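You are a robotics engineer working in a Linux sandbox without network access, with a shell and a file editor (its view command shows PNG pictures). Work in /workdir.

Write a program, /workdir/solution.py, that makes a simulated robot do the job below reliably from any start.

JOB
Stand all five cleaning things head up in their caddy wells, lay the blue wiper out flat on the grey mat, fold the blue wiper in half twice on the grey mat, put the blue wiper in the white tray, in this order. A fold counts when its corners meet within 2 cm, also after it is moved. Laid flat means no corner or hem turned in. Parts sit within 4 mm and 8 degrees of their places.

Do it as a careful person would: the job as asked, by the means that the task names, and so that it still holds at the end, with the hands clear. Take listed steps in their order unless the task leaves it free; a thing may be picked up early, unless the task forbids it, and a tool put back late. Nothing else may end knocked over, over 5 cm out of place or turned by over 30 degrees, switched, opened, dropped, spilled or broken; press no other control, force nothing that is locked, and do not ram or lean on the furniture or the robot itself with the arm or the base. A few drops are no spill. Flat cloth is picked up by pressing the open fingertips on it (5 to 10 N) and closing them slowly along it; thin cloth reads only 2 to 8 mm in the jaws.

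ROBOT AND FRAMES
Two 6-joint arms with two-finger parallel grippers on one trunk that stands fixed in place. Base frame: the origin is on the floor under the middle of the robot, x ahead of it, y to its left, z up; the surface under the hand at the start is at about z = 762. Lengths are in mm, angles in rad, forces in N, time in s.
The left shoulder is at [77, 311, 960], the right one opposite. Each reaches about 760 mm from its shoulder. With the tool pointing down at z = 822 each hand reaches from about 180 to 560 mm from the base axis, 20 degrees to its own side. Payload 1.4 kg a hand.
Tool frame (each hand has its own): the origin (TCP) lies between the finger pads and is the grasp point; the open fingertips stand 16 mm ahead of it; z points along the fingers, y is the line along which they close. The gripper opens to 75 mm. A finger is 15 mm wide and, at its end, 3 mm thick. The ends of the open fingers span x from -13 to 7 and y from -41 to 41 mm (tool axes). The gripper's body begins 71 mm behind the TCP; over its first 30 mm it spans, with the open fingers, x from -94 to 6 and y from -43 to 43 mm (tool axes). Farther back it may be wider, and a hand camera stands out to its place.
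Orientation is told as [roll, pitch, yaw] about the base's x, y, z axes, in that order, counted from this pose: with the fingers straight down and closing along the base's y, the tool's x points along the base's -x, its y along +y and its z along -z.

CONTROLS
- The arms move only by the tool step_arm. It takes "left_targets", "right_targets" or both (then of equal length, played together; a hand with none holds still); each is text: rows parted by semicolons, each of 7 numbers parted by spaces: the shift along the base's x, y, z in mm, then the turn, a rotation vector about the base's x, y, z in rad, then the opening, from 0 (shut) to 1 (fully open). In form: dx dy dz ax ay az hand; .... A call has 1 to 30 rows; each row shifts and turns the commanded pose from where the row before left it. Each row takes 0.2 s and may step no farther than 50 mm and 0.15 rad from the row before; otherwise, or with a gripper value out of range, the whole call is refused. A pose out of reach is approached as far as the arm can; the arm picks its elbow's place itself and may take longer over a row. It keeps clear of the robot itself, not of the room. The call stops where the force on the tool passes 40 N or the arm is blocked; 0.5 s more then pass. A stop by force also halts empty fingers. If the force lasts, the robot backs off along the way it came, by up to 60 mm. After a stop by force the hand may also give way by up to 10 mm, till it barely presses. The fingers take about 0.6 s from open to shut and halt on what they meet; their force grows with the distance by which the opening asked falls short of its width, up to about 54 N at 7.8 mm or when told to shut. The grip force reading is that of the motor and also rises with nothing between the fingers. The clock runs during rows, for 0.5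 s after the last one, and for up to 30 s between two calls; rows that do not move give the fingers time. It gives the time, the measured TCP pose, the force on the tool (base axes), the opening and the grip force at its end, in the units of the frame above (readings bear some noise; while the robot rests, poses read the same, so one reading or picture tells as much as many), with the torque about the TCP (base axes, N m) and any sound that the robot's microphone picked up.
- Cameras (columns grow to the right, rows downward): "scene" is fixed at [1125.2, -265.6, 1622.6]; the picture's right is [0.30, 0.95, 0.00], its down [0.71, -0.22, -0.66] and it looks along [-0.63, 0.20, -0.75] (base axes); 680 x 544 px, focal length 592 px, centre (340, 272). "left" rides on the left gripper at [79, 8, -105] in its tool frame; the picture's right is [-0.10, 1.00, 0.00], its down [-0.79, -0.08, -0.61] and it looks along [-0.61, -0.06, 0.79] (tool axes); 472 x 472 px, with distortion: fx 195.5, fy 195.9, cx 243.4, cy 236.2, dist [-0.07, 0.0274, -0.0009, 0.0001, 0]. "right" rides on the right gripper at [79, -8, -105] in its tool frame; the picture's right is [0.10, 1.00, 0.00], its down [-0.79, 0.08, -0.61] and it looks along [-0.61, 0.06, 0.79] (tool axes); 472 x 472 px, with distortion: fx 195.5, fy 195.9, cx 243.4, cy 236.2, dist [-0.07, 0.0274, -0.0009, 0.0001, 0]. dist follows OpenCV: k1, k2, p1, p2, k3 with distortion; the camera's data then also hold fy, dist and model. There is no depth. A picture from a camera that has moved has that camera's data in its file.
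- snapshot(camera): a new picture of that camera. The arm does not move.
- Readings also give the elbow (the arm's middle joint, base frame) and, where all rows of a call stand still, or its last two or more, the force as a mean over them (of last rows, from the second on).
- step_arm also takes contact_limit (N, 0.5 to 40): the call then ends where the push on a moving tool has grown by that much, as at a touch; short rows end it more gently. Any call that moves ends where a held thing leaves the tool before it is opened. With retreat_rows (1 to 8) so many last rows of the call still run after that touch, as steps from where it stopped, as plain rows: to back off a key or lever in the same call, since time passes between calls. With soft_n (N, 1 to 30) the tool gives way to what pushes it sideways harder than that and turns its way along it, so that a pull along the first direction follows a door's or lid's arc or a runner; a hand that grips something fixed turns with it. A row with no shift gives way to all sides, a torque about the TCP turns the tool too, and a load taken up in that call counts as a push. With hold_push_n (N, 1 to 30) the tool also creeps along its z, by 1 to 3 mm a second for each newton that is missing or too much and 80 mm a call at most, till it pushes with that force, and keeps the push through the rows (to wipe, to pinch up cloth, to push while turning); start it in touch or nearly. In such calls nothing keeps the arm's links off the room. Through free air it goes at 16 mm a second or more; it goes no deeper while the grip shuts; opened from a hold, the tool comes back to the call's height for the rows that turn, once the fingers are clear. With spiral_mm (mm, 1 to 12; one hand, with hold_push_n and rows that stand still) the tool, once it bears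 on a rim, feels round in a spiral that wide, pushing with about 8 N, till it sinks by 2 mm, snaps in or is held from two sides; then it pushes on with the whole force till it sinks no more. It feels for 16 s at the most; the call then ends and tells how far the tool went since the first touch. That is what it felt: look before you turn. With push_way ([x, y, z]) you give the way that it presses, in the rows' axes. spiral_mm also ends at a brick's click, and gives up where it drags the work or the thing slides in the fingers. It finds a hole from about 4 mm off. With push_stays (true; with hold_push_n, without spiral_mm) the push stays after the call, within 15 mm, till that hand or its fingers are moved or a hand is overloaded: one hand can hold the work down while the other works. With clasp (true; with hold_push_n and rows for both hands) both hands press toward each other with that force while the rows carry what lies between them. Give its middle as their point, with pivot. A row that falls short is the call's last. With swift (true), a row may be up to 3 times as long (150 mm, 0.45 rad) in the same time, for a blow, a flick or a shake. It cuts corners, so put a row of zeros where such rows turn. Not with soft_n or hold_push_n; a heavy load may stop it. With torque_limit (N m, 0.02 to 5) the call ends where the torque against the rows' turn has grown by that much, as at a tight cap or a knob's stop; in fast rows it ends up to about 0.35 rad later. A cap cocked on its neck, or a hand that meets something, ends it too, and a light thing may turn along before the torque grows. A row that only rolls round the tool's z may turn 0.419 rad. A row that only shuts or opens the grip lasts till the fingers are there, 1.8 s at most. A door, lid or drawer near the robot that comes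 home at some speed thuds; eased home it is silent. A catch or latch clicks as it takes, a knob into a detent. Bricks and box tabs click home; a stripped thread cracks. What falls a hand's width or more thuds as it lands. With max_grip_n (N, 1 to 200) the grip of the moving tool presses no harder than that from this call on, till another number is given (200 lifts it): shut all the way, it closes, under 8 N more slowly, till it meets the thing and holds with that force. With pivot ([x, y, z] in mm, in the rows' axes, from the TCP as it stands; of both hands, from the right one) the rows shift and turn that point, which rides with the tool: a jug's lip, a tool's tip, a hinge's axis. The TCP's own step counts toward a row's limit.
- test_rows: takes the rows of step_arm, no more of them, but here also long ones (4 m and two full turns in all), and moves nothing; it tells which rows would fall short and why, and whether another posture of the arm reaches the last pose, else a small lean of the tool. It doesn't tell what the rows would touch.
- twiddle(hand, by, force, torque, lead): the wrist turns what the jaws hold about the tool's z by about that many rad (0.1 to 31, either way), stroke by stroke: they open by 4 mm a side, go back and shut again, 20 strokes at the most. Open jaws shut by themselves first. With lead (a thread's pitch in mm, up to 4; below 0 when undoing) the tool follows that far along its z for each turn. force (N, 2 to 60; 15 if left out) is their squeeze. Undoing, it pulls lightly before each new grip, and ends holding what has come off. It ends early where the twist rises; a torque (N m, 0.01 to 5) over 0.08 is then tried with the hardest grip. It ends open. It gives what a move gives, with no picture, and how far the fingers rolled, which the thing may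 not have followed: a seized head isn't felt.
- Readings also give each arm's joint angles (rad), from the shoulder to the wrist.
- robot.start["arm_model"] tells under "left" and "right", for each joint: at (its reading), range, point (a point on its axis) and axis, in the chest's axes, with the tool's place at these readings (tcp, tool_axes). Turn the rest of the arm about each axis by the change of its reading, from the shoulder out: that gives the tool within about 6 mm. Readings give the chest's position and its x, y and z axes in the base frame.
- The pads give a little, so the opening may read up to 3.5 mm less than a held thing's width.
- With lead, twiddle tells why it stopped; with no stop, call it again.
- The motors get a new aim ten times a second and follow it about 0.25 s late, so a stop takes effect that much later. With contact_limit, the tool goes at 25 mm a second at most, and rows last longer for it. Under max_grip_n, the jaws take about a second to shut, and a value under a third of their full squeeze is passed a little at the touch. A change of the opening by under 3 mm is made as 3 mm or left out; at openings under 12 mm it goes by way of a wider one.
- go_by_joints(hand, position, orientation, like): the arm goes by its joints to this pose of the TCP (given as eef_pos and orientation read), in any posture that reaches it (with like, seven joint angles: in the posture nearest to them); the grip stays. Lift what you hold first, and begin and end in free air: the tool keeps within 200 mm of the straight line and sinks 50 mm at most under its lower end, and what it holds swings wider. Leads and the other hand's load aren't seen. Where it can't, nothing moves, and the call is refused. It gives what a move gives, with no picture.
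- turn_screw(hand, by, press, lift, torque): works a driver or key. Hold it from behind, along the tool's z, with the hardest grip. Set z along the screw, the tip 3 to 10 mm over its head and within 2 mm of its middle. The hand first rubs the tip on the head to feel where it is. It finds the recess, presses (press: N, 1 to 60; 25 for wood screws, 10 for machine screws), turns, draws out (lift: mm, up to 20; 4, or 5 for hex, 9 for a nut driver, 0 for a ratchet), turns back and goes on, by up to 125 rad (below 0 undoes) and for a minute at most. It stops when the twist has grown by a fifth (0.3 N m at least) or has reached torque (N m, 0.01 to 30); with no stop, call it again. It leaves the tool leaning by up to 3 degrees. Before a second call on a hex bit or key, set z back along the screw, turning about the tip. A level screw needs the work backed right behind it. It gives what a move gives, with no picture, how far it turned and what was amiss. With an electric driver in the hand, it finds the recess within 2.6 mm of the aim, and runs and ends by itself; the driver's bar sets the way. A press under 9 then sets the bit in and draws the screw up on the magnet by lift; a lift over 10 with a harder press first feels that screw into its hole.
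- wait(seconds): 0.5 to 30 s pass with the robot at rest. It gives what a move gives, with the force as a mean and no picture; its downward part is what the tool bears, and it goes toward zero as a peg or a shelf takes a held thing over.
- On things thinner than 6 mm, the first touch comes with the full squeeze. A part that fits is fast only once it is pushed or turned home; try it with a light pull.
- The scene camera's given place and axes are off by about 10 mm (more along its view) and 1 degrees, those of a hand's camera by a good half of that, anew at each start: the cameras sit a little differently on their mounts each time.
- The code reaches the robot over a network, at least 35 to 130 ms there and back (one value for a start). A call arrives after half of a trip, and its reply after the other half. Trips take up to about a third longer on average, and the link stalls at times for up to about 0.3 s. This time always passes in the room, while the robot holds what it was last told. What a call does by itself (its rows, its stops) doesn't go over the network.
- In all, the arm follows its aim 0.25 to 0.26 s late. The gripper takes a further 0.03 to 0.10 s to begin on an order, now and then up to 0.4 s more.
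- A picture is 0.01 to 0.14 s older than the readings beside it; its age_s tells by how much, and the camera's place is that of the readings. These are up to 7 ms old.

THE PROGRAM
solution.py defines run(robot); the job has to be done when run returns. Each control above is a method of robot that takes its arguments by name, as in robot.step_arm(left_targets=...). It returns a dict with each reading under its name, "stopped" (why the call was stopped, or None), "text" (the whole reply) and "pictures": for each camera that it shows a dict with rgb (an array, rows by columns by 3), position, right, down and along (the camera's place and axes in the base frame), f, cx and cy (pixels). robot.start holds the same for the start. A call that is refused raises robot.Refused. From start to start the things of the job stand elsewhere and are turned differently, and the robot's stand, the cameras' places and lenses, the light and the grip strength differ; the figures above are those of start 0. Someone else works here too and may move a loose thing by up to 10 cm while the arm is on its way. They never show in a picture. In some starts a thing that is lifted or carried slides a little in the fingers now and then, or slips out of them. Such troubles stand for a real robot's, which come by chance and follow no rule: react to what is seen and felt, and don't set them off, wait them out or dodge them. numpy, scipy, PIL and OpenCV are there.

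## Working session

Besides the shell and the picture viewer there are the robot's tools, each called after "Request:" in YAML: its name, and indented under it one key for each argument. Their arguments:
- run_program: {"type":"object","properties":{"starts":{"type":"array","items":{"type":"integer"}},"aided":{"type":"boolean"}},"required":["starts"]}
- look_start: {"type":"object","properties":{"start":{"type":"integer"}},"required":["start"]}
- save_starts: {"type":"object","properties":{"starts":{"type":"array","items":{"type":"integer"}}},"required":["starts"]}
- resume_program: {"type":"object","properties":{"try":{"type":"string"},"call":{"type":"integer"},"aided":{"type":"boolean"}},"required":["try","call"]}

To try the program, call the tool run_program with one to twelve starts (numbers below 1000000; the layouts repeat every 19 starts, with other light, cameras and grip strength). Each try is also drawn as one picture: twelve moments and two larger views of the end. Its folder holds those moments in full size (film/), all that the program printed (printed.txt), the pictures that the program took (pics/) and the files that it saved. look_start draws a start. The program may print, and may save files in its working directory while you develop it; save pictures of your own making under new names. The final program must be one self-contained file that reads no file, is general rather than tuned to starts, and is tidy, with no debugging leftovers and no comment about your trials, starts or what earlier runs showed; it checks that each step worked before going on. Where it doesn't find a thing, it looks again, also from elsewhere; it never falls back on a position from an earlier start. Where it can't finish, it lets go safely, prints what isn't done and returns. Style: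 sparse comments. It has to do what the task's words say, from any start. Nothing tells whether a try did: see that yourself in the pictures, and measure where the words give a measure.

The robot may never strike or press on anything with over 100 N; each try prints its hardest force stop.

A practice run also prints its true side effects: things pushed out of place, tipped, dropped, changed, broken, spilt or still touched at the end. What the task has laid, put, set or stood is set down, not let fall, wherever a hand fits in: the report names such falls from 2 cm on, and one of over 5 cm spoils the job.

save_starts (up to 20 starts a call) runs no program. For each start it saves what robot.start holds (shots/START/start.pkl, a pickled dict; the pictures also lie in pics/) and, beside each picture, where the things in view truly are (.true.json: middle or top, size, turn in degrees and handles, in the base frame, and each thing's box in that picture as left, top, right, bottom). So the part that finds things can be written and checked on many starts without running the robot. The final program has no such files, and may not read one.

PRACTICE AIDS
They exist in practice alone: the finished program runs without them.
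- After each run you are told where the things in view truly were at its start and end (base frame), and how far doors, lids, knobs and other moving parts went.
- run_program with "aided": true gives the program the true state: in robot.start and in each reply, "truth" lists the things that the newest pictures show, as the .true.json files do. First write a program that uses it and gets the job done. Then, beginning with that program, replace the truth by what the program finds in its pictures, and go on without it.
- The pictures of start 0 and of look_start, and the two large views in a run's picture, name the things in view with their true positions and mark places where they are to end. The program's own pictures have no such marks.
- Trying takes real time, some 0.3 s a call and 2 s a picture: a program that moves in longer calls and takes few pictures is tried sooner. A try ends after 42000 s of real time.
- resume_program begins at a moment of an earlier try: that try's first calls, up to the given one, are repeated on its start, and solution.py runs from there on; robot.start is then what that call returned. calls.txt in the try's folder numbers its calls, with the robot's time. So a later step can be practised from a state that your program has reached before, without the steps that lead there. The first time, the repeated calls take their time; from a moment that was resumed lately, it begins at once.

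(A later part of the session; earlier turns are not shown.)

Request:
run_program:
  starts: [20,21,22,23,25,26,29,30,31,32,33,37]
  aided: true

```text
start 20: the program ran to its end; ended at 439 s after 311 calls; force stops 0; side effects: none; picture: runs/093_start20/film.png
truly, at the start (base frame, mm): cleaning caddy middle [528.0, 207.0, 779.0], turned 106.0 degrees; alcohol dispenser middle [410.0, 150.0, 806.0], turned -85.0 degrees; swab tube middle [412.0, 240.0, 803.0], turned -127.0 degrees; flux pen middle [236.0, 288.0, 767.0], turned 164.0 degrees; board brush middle [334.0, 226.0, 776.0], turned 0.0 degrees; cleaning gel bottle middle [347.0, 129.0, 804.0], turned -113.0 degrees; blue wiper middle [314.0, -441.0, 784.0], its own corners [[269.0, -379.0, 762.0], [291.0, -492.0, 772.0], [319.0, -508.0, 761.0], [362.0, -343.0, 761.0]], 23% lying open; grey mat top [455.0, -100.0, 762.0], turned -90.0 degrees; wiper tray top [635.0, -425.0, 764.0], turned -83.0 degrees
truly, at the end (base frame, mm): cleaning caddy middle [529.0, 207.0, 779.0], turned 106.0 degrees; alcohol dispenser middle [550.0, 135.0, 814.0], turned -31.0 degrees; swab tube middle [536.0, 185.0, 810.0], turned 151.0 degrees; flux pen middle [236.0, 288.0, 767.0], turned 164.0 degrees; board brush middle [334.0, 226.0, 776.0], turned 0.0 degrees; cleaning gel bottle middle [506.0, 289.0, 810.0], turned -83.0 degrees; blue wiper middle [314.0, -441.0, 784.0], its own corners [[269.0, -379.0, 762.0], [291.0, -492.0, 772.0], [319.0, -508.0, 761.0], [362.0, -343.0, 761.0]], 23% lying open; grey mat top [455.0, -100.0, 762.0], turned -90.0 degrees; wiper tray top [635.0, -425.0, 764.0], turned -83.0 degrees; white tray middle [635.0, -425.0, 772.0], turned -83.0 degrees

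start 21: the program ran to its end; ended at 403 s after 271 calls; force stops 0; side effects: none; picture: runs/093_start21/film.png
truly, at the start (base frame, mm): cleaning caddy middle [510.0, 219.0, 779.0], turned 111.0 degrees; alcohol dispenser middle [398.0, 198.0, 806.0], turned 71.0 degrees; swab tube middle [389.0, 267.0, 803.0], turned -8.0 degrees; flux pen middle [243.0, 273.0, 777.0], turned -3.0 degrees; board brush middle [286.0, 276.0, 776.0], turned 0.0 degrees; cleaning gel bottle middle [275.0, 395.0, 804.0], turned 142.0 degrees; blue wiper middle [301.0, -392.0, 778.0], its own corners [[234.0, -342.0, 761.0], [266.0, -470.0, 788.0], [317.0, -462.0, 772.0], [351.0, -276.0, 761.0]], 30% lying open; grey mat top [405.0, -50.0, 762.0], turned -90.0 degrees; wiper tray top [571.0, -380.0, 764.0], turned -95.0 degrees; white tray middle [571.0, -380.0, 772.0], turned -95.0 degrees; white plastic bag middle [631.0, 561.0, 788.0]
truly, at the end (base frame, mm): cleaning caddy middle [510.0, 219.0, 779.0], turned 111.0 degrees; alcohol dispenser middle [537.0, 149.0, 814.0], turned -133.0 degrees; swab tube middle [519.0, 197.0, 810.0], turned -96.0 degrees; flux pen middle [505.0, 232.0, 827.0], turned 78.0 degrees; board brush middle [492.0, 265.0, 831.0], turned 112.0 degrees; cleaning gel bottle middle [480.0, 299.0, 810.0], turned 175.0 degrees; blue wiper middle [301.0, -392.0, 778.0], its own corners [[234.0, -342.0, 761.0], [266.0, -470.0, 788.0], [317.0, -462.0, 772.0], [351.0, -276.0, 761.0]], 30% lying open; grey mat top [405.0, -50.0, 762.0], turned -90.0 degrees; wiper tray top [571.0, -380.0, 764.0], turned -95.0 degrees; white plastic bag middle [631.0, 561.0, 788.0]; cloth pouch middle [736.0, 511.0, 780.0]; white tray middle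 [571.0, -380.0, 772.0], turned -95.0 degrees

start 22: the program ran to its end; ended at 419 s after 265 calls; force stops 0; side effects: none; picture: runs/093_start22/film.png
truly, at the start (base frame, mm): cleaning caddy middle [514.0, 508.0, 778.0], turned 103.0 degrees; alcohol dispenser middle [524.0, 282.0, 806.0], turned -141.0 degrees; swab tube middle [413.0, 513.0, 803.0], turned -1.0 degrees; flux pen middle [347.0, 408.0, 767.0], turned 15.0 degrees; board brush middle [293.0, 379.0, 776.0], turned 3.0 degrees; cleaning gel bottle middle [409.0, 344.0, 804.0], turned 85.0 degrees; blue wiper middle [289.0, -260.0, 779.0], its own corners [[230.0, -208.0, 761.0], [260.0, -343.0, 761.0], [331.0, -325.0, 774.0], [337.0, -153.0, 761.0]], 27% lying open; grey mat top [405.0, 50.0, 762.0], turned -90.0 degrees; wiper tray top [628.0, -277.0, 764.0], turned -88.0 degrees
truly, at the end (base frame, mm): cleaning caddy middle [514.0, 508.0, 778.0], turned 103.0 degrees; alcohol dispenser middle [530.0, 433.0, 812.0], turned -157.0 degrees; swab tube middle [390.0, 509.0, 775.0], turned -62.0 degrees; flux pen middle [511.0, 522.0, 826.0], turned 76.0 degrees; board brush middle [503.0, 555.0, 830.0], turned 102.0 degrees; cleaning gel bottle middle [495.0, 593.0, 810.0], turned 94.0 degrees; blue wiper middle [289.0, -260.0, 779.0], its own corners [[230.0, -208.0, 761.0], [260.0, -343.0, 761.0], [331.0, -325.0, 774.0], [337.0, -153.0, 761.0]], 27% lying open; grey mat top [405.0, 50.0, 762.0], turned -90.0 degrees; wiper tray top [628.0, -277.0, 764.0], turned -88.0 degrees; white plastic bag middle [631.0, 661.0, 788.0]; cloth pouch middle [736.0, 611.0, 780.0]; bench wiper middle [849.0, 201.0, 763.0], its own corners [[1036.0, 56.0, 763.0], [993.0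, 377.0, 765.0], [673.0, 341.0, 763.0], [715.0, 20.0, 764.0]], 100% lying open

start 23: the program ran to its end; ended at 350 s after 260 calls; force stops 0; side effects: none; picture: runs/093_start23/film.png
truly, at the start (base frame, mm): cleaning caddy middle [582.0, 373.0, 778.0], turned -88.0 degrees; alcohol dispenser middle [486.0, 301.0, 806.0], turned -71.0 degrees; swab tube middle [470.0, 513.0, 803.0], turned -132.0 degrees; flux pen middle [312.0, 366.0, 767.0], turned -5.0 degrees; board brush middle [386.0, 376.0, 776.0], turned 0.0 degrees; cleaning gel bottle middle [720.0, 378.0, 804.0], turned -149.0 degrees; blue wiper middle [402.0, -250.0, 780.0], its own corners [[353.0, -205.0, 762.0], [352.0, -314.0, 782.0], [437.0, -320.0, 772.0], [475.0, -178.0, 761.0]], 25% lying open; grey mat top [505.0, 50.0, 762.0], turned -90.0 degrees; wiper tray top [668.0, -266.0, 764.0], turned -86.0 degrees
truly, at the end (base frame, mm): cleaning caddy middle [584.0, 373.0, 778.0], turned -90.0 degrees; alcohol dispenser middle [585.0, 450.0, 812.0], turned -118.0 degrees; swab tube middle [583.0, 397.0, 809.0], turned 81.0 degrees; flux pen middle [584.0, 360.0, 826.0], turned 17.0 degrees; board brush middle [583.0, 325.0, 830.0], turned 90.0 degrees; cleaning gel bottle middle [584.0, 286.0, 810.0], turned -109.0 degrees; blue wiper middle [402.0, -250.0, 780.0], its own corners [[353.0, -205.0, 762.0], [352.0, -314.0, 782.0], [437.0, -320.0, 772.0], [475.0, -178.0, 761.0]], 25% lying open; grey mat top [505.0, 50.0, 762.0], turned -90.0 degrees; wiper tray top [668.0, -266.0, 764.0], turned -86.0 degrees; white plastic bag middle [731.0, 661.0, 788.0]

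start 25: the program ran to its end; ended at 469 s after 304 calls; force stops 0; side effects: none; picture: runs/093_start25/film.png
truly, at the start (base frame, mm): cleaning caddy middle [584.0, 328.0, 778.0], turned 80.0 degrees; alcohol dispenser middle [381.0, 247.0, 806.0], turned -101.0 degrees; swab tube middle [445.0, 327.0, 803.0], turned 68.0 degrees; flux pen middle [197.0, 372.0, 768.0], turned -179.0 degrees; board brush middle [283.0, 325.0, 776.0], turned -1.0 degrees; cleaning gel bottle middle [290.0, 440.0, 804.0], turned 176.0 degrees; blue wiper middle [300.0, -296.0, 782.0], its own corners [[245.0, -243.0, 761.0], [271.0, -364.0, 768.0], [301.0, -360.0, 782.0], [360.0, -226.0, 760.0]], 27% lying open; grey mat top [405.0, 0.0, 762.0], turned -90.0 degrees; wiper tray top [564.0, -329.0, 764.0], turned -85.0 degrees; white tray middle [564.0, -329.0, 772.0], turned -85.0 degrees
truly, at the end (base frame, mm): cleaning caddy middle [580.0, 329.0, 778.0], turned 80.0 degrees; alcohol dispenser middle [568.0, 255.0, 812.0], turned -153.0 degrees; swab tube middle [576.0, 304.0, 809.0], turned -64.0 degrees; flux pen middle [197.0, 372.0, 768.0], turned -179.0 degrees; board brush middle [588.0, 376.0, 830.0], turned 80.0 degrees; cleaning gel bottle middle [595.0, 414.0, 810.0], turned 17.0 degrees; blue wiper middle [300.0, -296.0, 782.0], its own corners [[245.0, -243.0, 761.0], [271.0, -364.0, 768.0], [301.0, -360.0, 782.0], [360.0, -226.0, 760.0]], 27% lying open; grey mat top [405.0, 0.0, 762.0], turned -90.0 degrees; wiper tray top [564.0, -329.0, 764.0], turned -85.0 degrees; white tray middle [564.0, -329.0, 772.0], turned -85.0 degrees

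start 26: the program ran to its end; ended at 511 s after 322 calls; force stops 0; side effects: none; picture: runs/093_start26/film.png
truly, at the start (base frame, mm): cleaning caddy middle [527.0, 471.0, 778.0], turned -147.0 degrees; alcohol dispenser middle [405.0, 338.0, 806.0], turned -57.0 degrees; swab tube middle [371.0, 465.0, 803.0], turned -90.0 degrees; flux pen middle [244.0, 432.0, 777.0], turned 0.0 degrees; board brush middle [288.0, 425.0, 776.0], turned -3.0 degrees; cleaning gel bottle middle [229.0, 342.0, 804.0], turned -93.0 degrees; blue wiper middle [313.0, -239.0, 779.0], its own corners [[264.0, -199.0, 761.0], [279.0, -318.0, 770.0], [318.0, -296.0, 789.0], [380.0, -165.0, 761.0]], 27% lying open; grey mat top [405.0, 100.0, 762.0], turned -90.0 degrees; wiper tray top [618.0, -209.0, 764.0], turned -77.0 degrees
truly, at the end (base frame, mm): cleaning caddy middle [534.0, 464.0, 778.0], turned -142.0 degrees; alcohol dispenser middle [593.0, 511.0, 812.0], turned 42.0 degrees; swab tube middle [552.0, 479.0, 809.0], turned -9.0 degrees; flux pen middle [523.0, 455.0, 826.0], turned 3.0 degrees; board brush middle [496.0, 433.0, 830.0], turned 38.0 degrees; cleaning gel bottle middle [467.0, 410.0, 810.0], turned -63.0 degrees; blue wiper middle [313.0, -239.0, 779.0], its own corners [[264.0, -199.0, 761.0], [279.0, -318.0, 770.0], [318.0, -296.0, 789.0], [380.0, -165.0, 761.0]], 27% lying open; grey mat top [405.0, 100.0, 762.0], turned -90.0 degrees; wiper tray top [618.0, -209.0, 764.0], turned -77.0 degrees; bench wiper middle [849.0, 251.0, 763.0], its own corners [[1036.0, 106.0, 763.0], [993.0, 427.0, 765.0], [673.0, 391.0, 763.0], [715.0, 70.0, 764.0]], 100% lying open; white plastic bag middle [631.0, 711.0, 788.0]; cloth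 pouch middle [736.0, 661.0, 780.0]

start 29: the program ran to its end; ended at 527 s after 318 calls; force stops 1, the hardest at 45 N; side effects: ck pen on the floor; picture: runs/093_start29/film.png
truly, at the start (base frame, mm): cleaning caddy middle [661.0, 266.0, 779.0], turned 94.0 degrees; alcohol dispenser middle [456.0, 257.0, 806.0], turned -16.0 degrees; swab tube middle [484.0, 481.0, 803.0], turned 68.0 degrees; flux pen middle [294.0, 332.0, 777.0], turned 0.0 degrees; board brush middle [344.0, 331.0, 776.0], turned 5.0 degrees; cleaning gel bottle middle [520.0, 406.0, 804.0], turned 41.0 degrees; blue wiper middle [315.0, -344.0, 777.0], its own corners [[275.0, -294.0, 761.0], [264.0, -423.0, 761.0], [300.0, -407.0, 786.0], [389.0, -263.0, 761.0]], 28% lying open; grey mat top [455.0, 0.0, 762.0], turned -90.0 degrees; wiper tray top [613.0, -331.0, 764.0], turned -87.0 degrees
truly, at the end (base frame, mm): cleaning caddy middle [664.0, 266.0, 779.0], turned 93.0 degrees; alcohol dispenser middle [669.0, 189.0, 813.0], turned 2.0 degrees; swab tube middle [667.0, 241.0, 810.0], turned 41.0 degrees; board brush middle [664.0, 314.0, 832.0], turned 93.0 degrees; cleaning gel bottle middle [566.0, 410.0, 771.0], turned 86.0 degrees; blue wiper middle [315.0, -344.0, 777.0], its own corners [[275.0, -294.0, 761.0], [264.0, -423.0, 761.0], [300.0, -407.0, 786.0], [389.0, -263.0, 761.0]], 28% lying open; grey mat top [455.0, 0.0, 762.0], turned -90.0 degrees; wiper tray top [613.0, -331.0, 764.0], turned -87.0 degrees; white plastic bag middle [681.0, 610.0, 788.0]; cloth pouch middle [786.0, 561.0, 780.0]; white tray middle [613.0, -331.0, 772.0], turned -87.0 degrees

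start 30: the program ran to its end; ended at 564 s after 372 calls; force stops 0; side effects: none; picture: runs/093_start30/film.png
truly, at the start (base frame, mm): cleaning caddy middle [492.0, 382.0, 778.0], turned 67.0 degrees; alcohol dispenser middle [364.0, 257.0, 806.0], turned -100.0 degrees; swab tube middle [304.0, 431.0, 803.0], turned -24.0 degrees; flux pen middle [219.0, 330.0, 767.0], turned 1.0 degrees; board brush middle [283.0, 328.0, 776.0], turned 0.0 degrees; cleaning gel bottle middle [333.0, 349.0, 804.0], turned -27.0 degrees; blue wiper middle [271.0, -345.0, 782.0], its own corners [[197.0, -320.0, 761.0], [282.0, -421.0, 776.0], [302.0, -406.0, 780.0], [289.0, -250.0, 762.0]], 27% lying open; grey mat top [405.0, 0.0, 762.0], turned -90.0 degrees; wiper tray top [629.0, -331.0, 764.0], turned -85.0 degrees; white plastic bag middle [631.0, 610.0, 788.0]
truly, at the end (base frame, mm): cleaning caddy middle [465.0, 381.0, 778.0], turned 72.0 degrees; alcohol dispenser middle [442.0, 308.0, 812.0], turned -79.0 degrees; swab tube middle [304.0, 431.0, 803.0], turned -24.0 degrees; flux pen middle [219.0, 330.0, 767.0], turned 1.0 degrees; board brush middle [265.0, 331.0, 776.0], turned 0.0 degrees; cleaning gel bottle middle [492.0, 462.0, 810.0], turned -119.0 degrees; blue wiper middle [271.0, -345.0, 782.0], its own corners [[197.0, -320.0, 761.0], [282.0, -421.0, 776.0], [302.0, -406.0, 780.0], [289.0, -250.0, 762.0]], 27% lying open; grey mat top [405.0, 0.0, 762.0], turned -90.0 degrees; wiper tray top [629.0, -331.0, 764.0], turned -85.0 degrees

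start 31: the program ran to its end; ended at 393 s after 237 calls; force stops 0; side effects: none; picture: runs/093_start31/film.png
truly, at the start (base frame, mm): cleaning caddy middle [523.0, 306.0, 778.0], turned 12.0 degrees; alcohol dispenser middle [367.0, 309.0, 806.0], turned -94.0 degrees; swab tube middle [335.0, 511.0, 803.0], turned 27.0 degrees; flux pen middle [207.0, 398.0, 767.0], turned 1.0 degrees; board brush middle [283.0, 380.0, 776.0], turned 1.0 degrees; cleaning gel bottle middle [511.0, 434.0, 804.0], turned -21.0 degrees; blue wiper middle [291.0, -291.0, 780.0], its own corners [[228.0, -257.0, 761.0], [277.0, -384.0, 767.0], [318.0, -355.0, 779.0], [305.0, -166.0, 761.0]], 27% lying open; grey mat top [405.0, 50.0, 762.0], turned -90.0 degrees; wiper tray top [582.0, -269.0, 764.0], turned -82.0 degrees; white tray middle [582.0, -269.0, 772.0], turned -82.0 degrees
truly, at the end (base frame, mm): cleaning caddy middle [523.0, 306.0, 778.0], turned 12.0 degrees; alcohol dispenser middle [447.0, 290.0, 812.0], turned 99.0 degrees; swab tube middle [335.0, 511.0, 803.0], turned 27.0 degrees; flux pen middle [207.0, 398.0, 767.0], turned 1.0 degrees; board brush middle [570.0, 316.0, 830.0], turned 12.0 degrees; cleaning gel bottle middle [607.0, 322.0, 810.0], turned -114.0 degrees; blue wiper middle [291.0, -291.0, 780.0], its own corners [[228.0, -257.0, 761.0], [277.0, -384.0, 767.0], [318.0, -355.0, 779.0], [305.0, -166.0, 761.0]], 27% lying open; grey mat top [405.0, 50.0, 762.0], turned -90.0 degrees; wiper tray top [582.0, -269.0, 764.0], turned -82.0 degrees; white tray middle [582.0, -269.0, 772.0], turned -82.0 degrees

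start 32: the program ran to its end; ended at 595 s after 357 calls; force stops 0; side effects: none; picture: runs/093_start32/film.png
truly, at the start (base frame, mm): cleaning caddy middle [657.0, 316.0, 778.0], turned -65.0 degrees; alcohol dispenser middle [515.0, 245.0, 806.0], turned -79.0 degrees; swab tube middle [537.0, 345.0, 803.0], turned 89.0 degrees; flux pen middle [469.0, 361.0, 767.0], turned -5.0 degrees; board brush middle [380.0, 331.0, 776.0], turned -2.0 degrees; cleaning gel bottle middle [382.0, 481.0, 804.0], turned 139.0 degrees; blue wiper middle [385.0, -301.0, 778.0], its own corners [[336.0, -234.0, 761.0], [346.0, -344.0, 770.0], [442.0, -408.0, 760.0], [436.0, -193.0, 763.0]], 35% lying open; grey mat top [505.0, 0.0, 762.0], turned -90.0 degrees; wiper tray top [699.0, -325.0, 764.0], turned -97.0 degrees
truly, at the end (base frame, mm): cleaning caddy middle [648.0, 315.0, 778.0], turned -60.0 degrees; alcohol dispenser middle [609.0, 381.0, 812.0], turned -93.0 degrees; swab tube middle [635.0, 336.0, 809.0], turned 179.0 degrees; flux pen middle [655.0, 303.0, 826.0], turned 64.0 degrees; board brush middle [672.0, 274.0, 830.0], turned 123.0 degrees; cleaning gel bottle middle [403.0, 526.0, 771.0], turned 145.0 degrees; blue wiper middle [385.0, -301.0, 778.0], its own corners [[336.0, -234.0, 761.0], [346.0, -344.0, 770.0], [442.0, -408.0, 760.0], [436.0, -193.0, 763.0]], 35% lying open; grey mat top [505.0, 0.0, 762.0], turned -90.0 degrees; wiper tray top [699.0, -325.0, 764.0], turned -97.0 degrees

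start 33: the program ran to its end; ended at 490 s after 365 calls; force stops 0; side effects: none; picture: runs/093_start33/film.png
truly, at the start (base frame, mm): cleaning caddy middle [557.0, 334.0, 778.0], turned 179.0 degrees; alcohol dispenser middle [379.0, 301.0, 806.0], turned -99.0 degrees; swab tube middle [296.0, 476.0, 803.0], turned 164.0 degrees; flux pen middle [244.0, 369.0, 777.0], turned 177.0 degrees; board brush middle [286.0, 375.0, 776.0], turned 0.0 degrees; cleaning gel bottle middle [504.0, 455.0, 804.0], turned 35.0 degrees; blue wiper middle [306.0, -258.0, 781.0], its own corners [[251.0, -201.0, 763.0], [284.0, -330.0, 765.0], [308.0, -309.0, 803.0], [363.0, -161.0, 761.0]], 25% lying open; grey mat top [405.0, 50.0, 762.0], turned -90.0 degrees; wiper tray top [570.0, -282.0, 764.0], turned -89.0 degrees
truly, at the end (base frame, mm): cleaning caddy middle [557.0, 334.0, 778.0], turned 179.0 degrees; alcohol dispenser middle [633.0, 332.0, 812.0], turned 119.0 degrees; swab tube middle [580.0, 334.0, 809.0], turned -169.0 degrees; flux pen middle [244.0, 369.0, 777.0], turned 178.0 degrees; board brush middle [509.0, 336.0, 830.0], turned 179.0 degrees; cleaning gel bottle middle [504.0, 455.0, 804.0], turned 35.0 degrees; blue wiper middle [306.0, -258.0, 781.0], its own corners [[251.0, -201.0, 763.0], [284.0, -330.0, 765.0], [308.0, -309.0, 803.0], [363.0, -161.0, 761.0]], 25% lying open; grey mat top [405.0, 50.0, 762.0], turned -90.0 degrees; wiper tray top [570.0, -282.0, 764.0], turned -89.0 degrees; white tray middle [570.0, -282.0, 772.0], turned -89.0 degrees

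start 37: the program ran to its end; ended at 569 s after 345 calls; force stops 0; side effects: none; picture: runs/093_start37/film.png
truly, at the start (base frame, mm): cleaning caddy middle [602.0, 142.0, 778.0], turned 5.0 degrees; alcohol dispenser middle [447.0, 157.0, 806.0], turned -103.0 degrees; swab tube middle [250.0, 204.0, 803.0], turned 105.0 degrees; flux pen middle [294.0, 232.0, 777.0], turned 0.0 degrees; board brush middle [336.0, 226.0, 776.0], turned 0.0 degrees; cleaning gel bottle middle [555.0, 218.0, 804.0], turned -17.0 degrees; blue wiper middle [324.0, -412.0, 777.0], its own corners [[278.0, -359.0, 761.0], [263.0, -479.0, 793.0], [315.0, -481.0, 766.0], [412.0, -351.0, 761.0]], 29% lying open; grey mat top [455.0, -100.0, 762.0], turned -90.0 degrees; wiper tray top [618.0, -421.0, 764.0], turned -95.0 degrees; white tray middle [618.0, -421.0, 772.0], turned -95.0 degrees; white plastic bag middle [681.0, 511.0, 788.0]
truly, at the end (base frame, mm): cleaning caddy middle [603.0, 142.0, 778.0], turned 5.0 degrees; alcohol dispenser middle [447.0, 157.0, 806.0], turned -103.0 degrees; swab tube middle [245.0, 209.0, 803.0], turned 103.0 degrees; flux pen middle [294.0, 232.0, 777.0], turned 0.0 degrees; board brush middle [605.0, 152.0, 821.0], turned 103.0 degrees; cleaning gel bottle middle [689.0, 150.0, 810.0], turned -75.0 degrees; blue wiper middle [324.0, -412.0, 777.0], its own corners [[278.0, -359.0, 761.0], [263.0, -479.0, 793.0], [315.0, -481.0, 766.0], [412.0, -351.0, 761.0]], 29% lying open; grey mat top [455.0, -100.0, 762.0], turned -90.0 degrees; wiper tray top [618.0, -421.0, 764.0], turned -95.0 degrees; white tray middle [618.0, -421.0, 772.0], turned -95.0 degrees
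```

```bash
cd /workdir && python3 lt.py 093 | cut -c1-1500
```

```text
20(L1): | #59 tub b0.3 | #84 dis b0.3 (#98 sight0 dis s0.58 f59 u0.00[-11, -10, 8]) (#98 sight cad s0.04 f5 u1.00[-2, -4, 1]) #98 !the caddy isn't where it was seen | #116 dis b0.3 (#130 sight0 dis s0.62 f51 u0.00[-8, -7, 9]) (#130 sight cad s0.04 f5 u1.00[1, -1, -2]) #130 !the caddy isn't where it was seen | #148 dis b-0.5 #161 !the alcohol dispenser has slipped in the fingers | #179 bot b0.2 | #203 dis b0.9 | #228 tub b0.5 S-0 | #255 dis b0.3 (#257 confirm dis s0.06 f4 u0.20[0, 7, 1]) #257 !the alcohol dispenser isn't where it was seen | #268 pen b1.1 c4.4 #270 !there is no room for the left arm l reach 0.25 18/19 j3 beam 60 room 60 alcohol dispenser apart 392 | #281 pen b1.2 c4.5 #283 !there is no room for the left arm l reach 0.25 17/18 j3 beam 58 room 58 alcohol dispenser apart 397 | #294 pen b1.3 c4.7 #296 !there is no room for the left arm l reach 0.24 17/18 j3 beam 57 room 57 alcohol dispenser apart 404 | #307 pen b1.1 c6.3 #309 !there is no room for the left arm l reach 0.25 18/19 j3 beam 60 room 60 alcohol dispenser apart 393 t438 LEFT ['flux pen', 'board brush'] [('pen', '145', '259', '-54', '90'), ('bru', '24', '182', '-50', '90')]
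21(L2): | #62 pen b1.1 #73 !the fingers missed the flux pen | #87 dis b0.2 | #126 bru b1.1 | #172 pen b1.1 S-2 | #206 tub b0.2 at[0, -7, -9] S2 | #234 bot b-0.0 S2 t403 LEFT [] seats ok
22(L3): | #62 bot b0.3 S1 | #90 bru b1.1 at[-1, -1, -6] (#104 sight0 bru s0.29 f21 u0.00[0, -1, 1]) (#106 sight0 bru s0.25 f18 u0.00[0, 0, 1]) | #117 pen b1.1 at[3, 0, 2] | #145 tub b0.6 at[6, -7, -13] #156 !the fingers missed the swab tube | #170 dis b0.2 at[0, -2, -4] S31 S4 | #211 tub b0.7 cinf | #220 tub b0.7 cinf | #229 tub b0.7 cinf | #238 tub b0.7 cinf | #247 tub b0.7 cinf | #256 tub b0.7 cinf | #265 tub b0.7 cinf t418 LEFT ['swab tube'] [('tub', '53', '121', '-28', '90')]
23(L4): | #62 bru b1.0 #76 slid[-2, -1, 6] S-1 | #87 bot b0.9 S31 | #126 pen b1.0 c5.3 at[-4, 2, 2] home9 | #154 tub b0.8 at[-6, 1, -14] S5 home6 | #182 dis b0.8 S2 t350 LEFT [] seats ok
25(L6): | #62 bot b0.3 (#76 sight0 bot s0.94 f58 u0.00[13, 7, 1]) (#76 sight cad s0.07 f21 u1.00[1, 1, 0]) #76 !the caddy isn't where it was seen | #94 bot b0.9 S1 | #122 bru b1.1 | #156 pen b-0.9 c8.4 #158 !there is no room for the left arm l reach 0.17 25/26 j3 beam 50 room 34 board brush apart 467 | #169 pen b-0.9 c8.5 #171 !there is no room for the left arm l reach 0.17 13/14 j3 beam 56 room 56 alcohol dispenser apart 477 | #182 pen b-1.0 c12.2 #184 !there is no room for the left arm l reach 0.17 12/13 j3 beam 56 room 56 alcohol dispenser apart 476 | #195 tub b0.3 S-1 | #232 dis b0.3 at[0, 1, -4] S29 #259 slid[3, 0, -1] S14 | #273 pen b0.7 cinf | #282 pen b0.7 cinf | #291 pen b0.7 cinf | #300 pen b1.3 c7.2 #302 !there is no room for the left arm l reach 0.23 15/16 j3 beam 56 room 56 alcohol dispenser apart 495 t469 LEFT ['flux pen'] [('pen', '-38', '385', '-52', '90')]
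26(L7): | #62 dis b0.5 | #87 tub b0.3 S30 #114 slid[-11, 1, 2] #114 !the hand can't bring the swab tube to its well #122 stop: the arm can't take that pose from this posture; short by 0. (#132 locate dis s0.43 f89 u0.59[0, 0, 1]) | #132 tub b0.5 at[0, -2, -9] (#146 sight cad s0.02 f3 u1.00[-7, 5, 0]) #146 !the caddy isn't where it was seen | #164 tub b0.9 at[1, -1, -10] S26 #191 slid[-3, -1, 3] S-1 | #205 bot b0.2 S31 S12 home8 | #246 pen b1.2 S-1 | #285 bru b1.1 #299 slid[-4, 0, 5] S10 t510 LEFT [] seats ok
29(L10): | #62 dis b0.6 | #89 tub b0.9 | #114 pen b1.1 S24 S28 S28 S28 S28 #188 !the flux pen doesn't go into its well (#207 locate dis s0.43 f67 u0.66[1, 0, 0]) (#207 locate pen s0.18 f10 u0.52) (#216 locate pen s0.38 f54 u0.53[628, -4, 756]) | #216 bot b0.6 at[-4, 4, -24] #231 slid[1, 0, -5] #231 !the hand can't bring the gel bottle to its well #239 stop: the force on the tool passed its limit at 45 N (the reading | #249 bru b1.1 | #273 pen b0.7 cinf (#282 locate pen s0.41 f26 u0.56) | #282 pen b0.7 cinf (#291 locate pen s0.43 f26 u0.55) | #291 pen b0.7 cinf (#300 locate pen s0.43 f26 u0.55) | #300 pen b0.7 cinf (#309 locate pen s0.43 f26 u0.55) | #309 pen b0.7 cinf (#318 locate pen s0.42 f25 u0.56) | #318 pen b0.7 cinf t527 LEFT ['flux pen', 'gel bottle'] [('pen', '36', '538', '-813', '90'), ('bru', '0', '-3', '6', '2'), ('bot', '63', '90', '-34', '90')]
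30(L11): (#62 locate bru s0.42 f85 u0.83[0, -1, 1]) | #62 bot b0.3 S30 S30 S12 | #116 bru b1.1 (#118 confirm bru s0.44 f34 u0.78[0, 0, 2]) S29 (#154 sight0 bru s0.25 f21 u0.00[0, -4, 1]) (#156 sight0 bru s0.27 f22 u0.00[0, -2, 0]) (#166 sight0 bru s0.33 f25 u0.00[-1, -2, 1]) (#166 sight cad s0.06 f18 u1.00[20, -1, 2]) #166 !the caddy isn't where it was seen (#185 locate bru s0.41 f74 u0.83[0, -1, 1]) | #185 dis b0.2 at[-13, -1, -22] S33 S18 home18 home18 home18 home18 #261 !the alcohol dispenser doesn't go into its well (#279 locate bru s0.44 f92 u0.82[1, -1, 1]) | #279 pen b-1.0 c5.4 #281 !there is no room for the left arm l reach 0.26 12/13 j3 beam 40 room 40 alcohol dispenser apart 449 | #292 dis b0.2 | #316 pen b-1.1 c5.6 #318 !there is no room for the left arm l reach 0.27 18/19 j3 beam 40 room 29 alcohol dispenser apart 445 | #329 pen b-1.0 c7.5 #331 !there is no room for the left arm l reach 0.26 12/13 j3 beam 39 room 39 alcohol dispenser apart 450 | #342 pen b-1.1 c7.6 #344 !there is no room for the left arm l reach 0.28 12/13 j3 beam 39 room 39 alcohol dispenser apart 449 (#355 locate bru s0.43 f90 u0.82[0, 0, 0]) | #355 pen b-1.0 c9.5 #357 !there is no room for the left arm l reach 0.26 12/13 j3 beam 39 room 39 alcohol dispenser apart 449 (#368 locate bru s0.43 f89 u0.82[1, 0, 1]) | #368 pen b-1.1 c9.5 #370 !there is no room for the left arm l reach 0.28 12/13 j3 beam 40 room 40 alcohol dispenser apart 449 t564 LEFT ['swab tube', 'flux pen', 'board brush'] [('tub', 
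31(L12): | #62 bot b0.5 | #87 bru b0.9 S2 | #114 pen b1.3 c4.2 #116 !there is no room for the left arm l reach 0.12 11/14 j3 beam 45 room 45 alcohol dispenser apart 504 | #127 dis b0.2 (#129 confirm dis s0.43 f46 u0.61[0, 2, 2]) | #151 pen b-1.0 c5.5 #153 !there is no room for the left arm l reach 0.36 24/25 j3 beam 46 room 26 alcohol dispenser apart 491 | #164 pen b1.3 c5.6 #166 !there is no room for the left arm l reach 0.34 15/16 j3 beam 48 room 48 alcohol dispenser apart 504 | #177 pen b1.2 #179 !there is no room for the left arm l reach 0.33 15/16 j3 beam 48 room 48 alcohol dispenser apart 502 | #190 pen b-0.9 c6.8 #192 !there is no room for the left arm l reach 0.36 12/13 j3 beam 48 room 48 alcohol dispenser apart 496 | #203 pen b-1.0 c7.6 #205 !there is no room for the left arm l reach 0.35 12/13 j3 beam 48 room 48 alcohol dispenser apart 495 (#216 locate bot s0.44 f44 u0.68[0, 0, 2]) | #216 pen b-1.3 c8.1 #219 stop: the arm would meet the robot's body; short by 12.0 mm and 0 #219 !the left arm was stopped on its way l reach 0.47 2/3 j2 beam -3 room -3 alcohol dispenser apart 504 | #233 pen b1.3 c6.5 #235 !there is no room for the left arm l reach 0.33 15/16 j3 beam 48 room 48 alcohol dispenser apart 504 t393 LEFT ['swab tube', 'flux pen'] [('tub', '-117', '240', '0', '0'), ('pen', '-304', '156', '-53', '90')]
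32(L13): | #62 tub b0.6 | #89 dis b0.6 (#93 confirm dis s0.43 f118 u0.66[1, 1, 0]) S31 (#122 sight cad s0.14 f9 u1.00[10, 4, 1]) #122 !the caddy isn't where it was seen | #140 dis b0.6 at[-11, 0, -14] S10 home9 | #168 pen b1.1 S-2 | #197 bot b0.8 at[-1, 1, -19] (#212 sight0 bot s0.43 f22 u0.00[3, -1, 1]) #212 !a move lies beyond the left arm's reach l reach 0.10 1/2 j2 beam 347 room -25 caddy apart 501 (#230 locate dis s0.35 f43 u0.35[1, 1, 1]) (#239 locate dis s0.44 f143 u0.45[0, 0, 2]) | #239 bru b1.1 at[0, 2, -4] (#256 sight0 bru s0.42 f28 u0.00[-1, 1, 1]) home7 | #267 bot b0.7 cinf (#276 locate dis s0.41 f51 u0.37[1, 1, 2]) (#276 locate bru s0.35 f26 u0.78[0, 1, 1]) (#285 locate bru s0.33 f70 u0.65[0, 0, 1]) | #285 bot b0.7 cinf (#294 locate dis s0.37 f46 u0.34[1, 1, 2]) (#294 locate bru s0.35 f26 u0.80[0, 2, 0]) (#303 locate dis s0.43 f141 u0.43[1, 0, 2]) (#303 locate bru s0.35 f72 u0.66[0, 0, 1]) | #303 bot b0.7 cinf (#312 locate dis s0.44 f54 u0.42[2, -1, 1]) (#312 locate pen s0.36 f34 u0.46[1, -1, 0]) (#312 locate bru s0.30 f23 u0.79[2, -1, 0]) (#321 locate bru s0.37 f77 u0.70[1, -1, 1]) | #321 bot b0.7 cinf (#330 locate dis s0.39 f48 u0.35[1, 0, 1]) (#330 locate pen s0.42 f40 u0.48[1, 0, 0]) (#330 locate bru s0.32 f25 u0.78[0, 2, 0]) (#339 locate bru s0.34 f70 u0.68[1, 0, 1]) | #339 bot b0.7 cinf (#348 locate dis s0.40 f50 u0.35[1, 0, 1]) (#348 locate pen s0.43 f40 u0.50[1, 0, 0]) (#348 locate bru s0.30 f23 u0.78[0, 2, 0]) (#357 locate dis s0.46 f150 u0.39[0, 1, 2]) 
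33(L14): | #62 dis b0.5 (#76 sight0 dis s0.82 f74 u0.00[7, 4, 5]) (#76 sight cad s0.97 f179 u1.00[7, 4, 1]) (#78 sight0 dis s0.82 f75 u0.00[9, 5, 2]) (#78 sight cad s0.95 f172 u1.00[9, 4, 0]) (#88 sight cad s0.26 f48 u1.00[6, 3, 2]) #88 !the caddy isn't where it was seen | #106 dis b0.5 (#122 sight0 dis s0.69 f72 u0.00[9, 5, 5]) (#122 sight cad s0.62 f104 u1.00[9, 6, -1]) #122 !a move lies beyond the left arm's reach l reach 0.17 1/2 j2 beam 328 room -37 caddy apart 504 | #140 dis b-0.3 (#156 sight0 dis s0.58 f43 u0.00[9, 2, 3]) (#156 sight cad s1.00 f139 u1.00[8, 2, -1]) | #164 tub b0.3 S-1 | #192 dis b0.5 (#194 confirm dis s0.46 f39 u0.35[6, 2, 0]) #194 !there is no free way for the left arm l reach -0.81 44/45 j5 beam 161 room 140 alcohol dispenser apart 504 (#205 locate dis s0.40 f43 u0.37[-1, 0, 0]) | #205 bru b1.0 at[-4, -1, -3] S29 | #245 pen b1.1 at[1, 2, -6] #256 !the fingers missed the flux pen (#271 locate dis s0.52 f57 u0.35[0, 0, 0]) | #271 pen b1.1 c4.3 at[1, 0, -7] #282 !the fingers missed the flux pen (#297 locate dis s0.49 f54 u0.35[0, 0, 1]) | #297 pen b1.1 c4.2 at[0, 0, -3] #308 !the fingers missed the flux pen (#323 locate dis s0.50 f56 u0.33[0, 1, 0]) | #323 pen b1.1 c5.4 at[2, 2, -3] #334 !the fingers missed the flux pen (#349 locate dis s0.50 f54 u0.33[-1, 1, 0]) | #349 pen b1.1 c5.8 at[0, 0, -8] #360 !the fingers missed the flux pen t490 LEFT ['flux pen', 'gel bottle'] [('pen', '300', '-30', '-43', '90'), ('bot', '-31', '-120', '0', '0')]
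37(L18): | #59 bot b0.9 (#61 confirm bot s0.69 f85 u0.82[-2, 6, 0]) (#63 confirm bot s0.61 f152 u0.82[-2, 7, 0]) #73 slid[1, -1, 0] S30 S8 home5 | #97 bru>via b1.1 c5.7 (#101 confirm bru s0.48 f86 u0.82[-6, 4, -1]) (#111 sight0 bru s0.43 f30 u0.00[-2, 5, 0]) (#113 sight0 bru s0.43 f30 u0.00[-1, 8, 0]) (#113 sight cad s0.89 f148 u1.00[-1, 7, 0]) (#123 sight0 bru s0.48 f33 u0.00[0, 6, 0]) #136 slid[2, 0, 1] (#155 locate bot s0.37 f36 u0.59[0, 2, -1]) (#164 locate bru s0.30 f85 u0.87[-2, 5, 1]) (#164 locate bot s0.39 f82 u0.65[3, 2, -2]) | #164 tub b0.5 #178 slid[5, 0, 5] (#180 sight0 tub s0.45 f35 u0.00[14, 3, -10]) S25 (#191 sight0 tub s0.56 f44 u0.00[14, 5, -12]) (#193 sight0 tub s0.56 f43 u0.00[15, 4, -12]) home19 #204 slid[5, 0, -16] #204 !the hand can't bring the swab tube to its well (#222 locate bru s0.30 f24 u0.62[282, 365, -56]) (#231 locate bru s0.31 f43 u0.61[282, 365, -54]) | #231 pen b1.1 #233 !there is no room for the left arm l reach 0.15 0/10 j3 beam 95 room 55 swab tube apart 329 (#244 locate bru s0.17 f11 u0.40[78, -16, -47]) (#253 locate bru s0.28 f39 u0.58[281, 352, -48]) | #253 pen b1.1 #255 !there is no room for the left arm l reach 0.14 9/10 j3 beam 102 room 102 alcohol dispenser apart 331 (#266 locate bru s0.17 f8 u0.48[72, -10, -46]) (#275 locate bru s0.28 f39 u0.79[284, 350, -50]) | #275 pen b1.1 #277 !there is no room for the left arm l reach 0.13 9/10 j3 beam 106 room 106 alcohol dispenser apart 333 (#288 locate bru s0.25 f22 u0.63[270, 365, -46]) (#
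```

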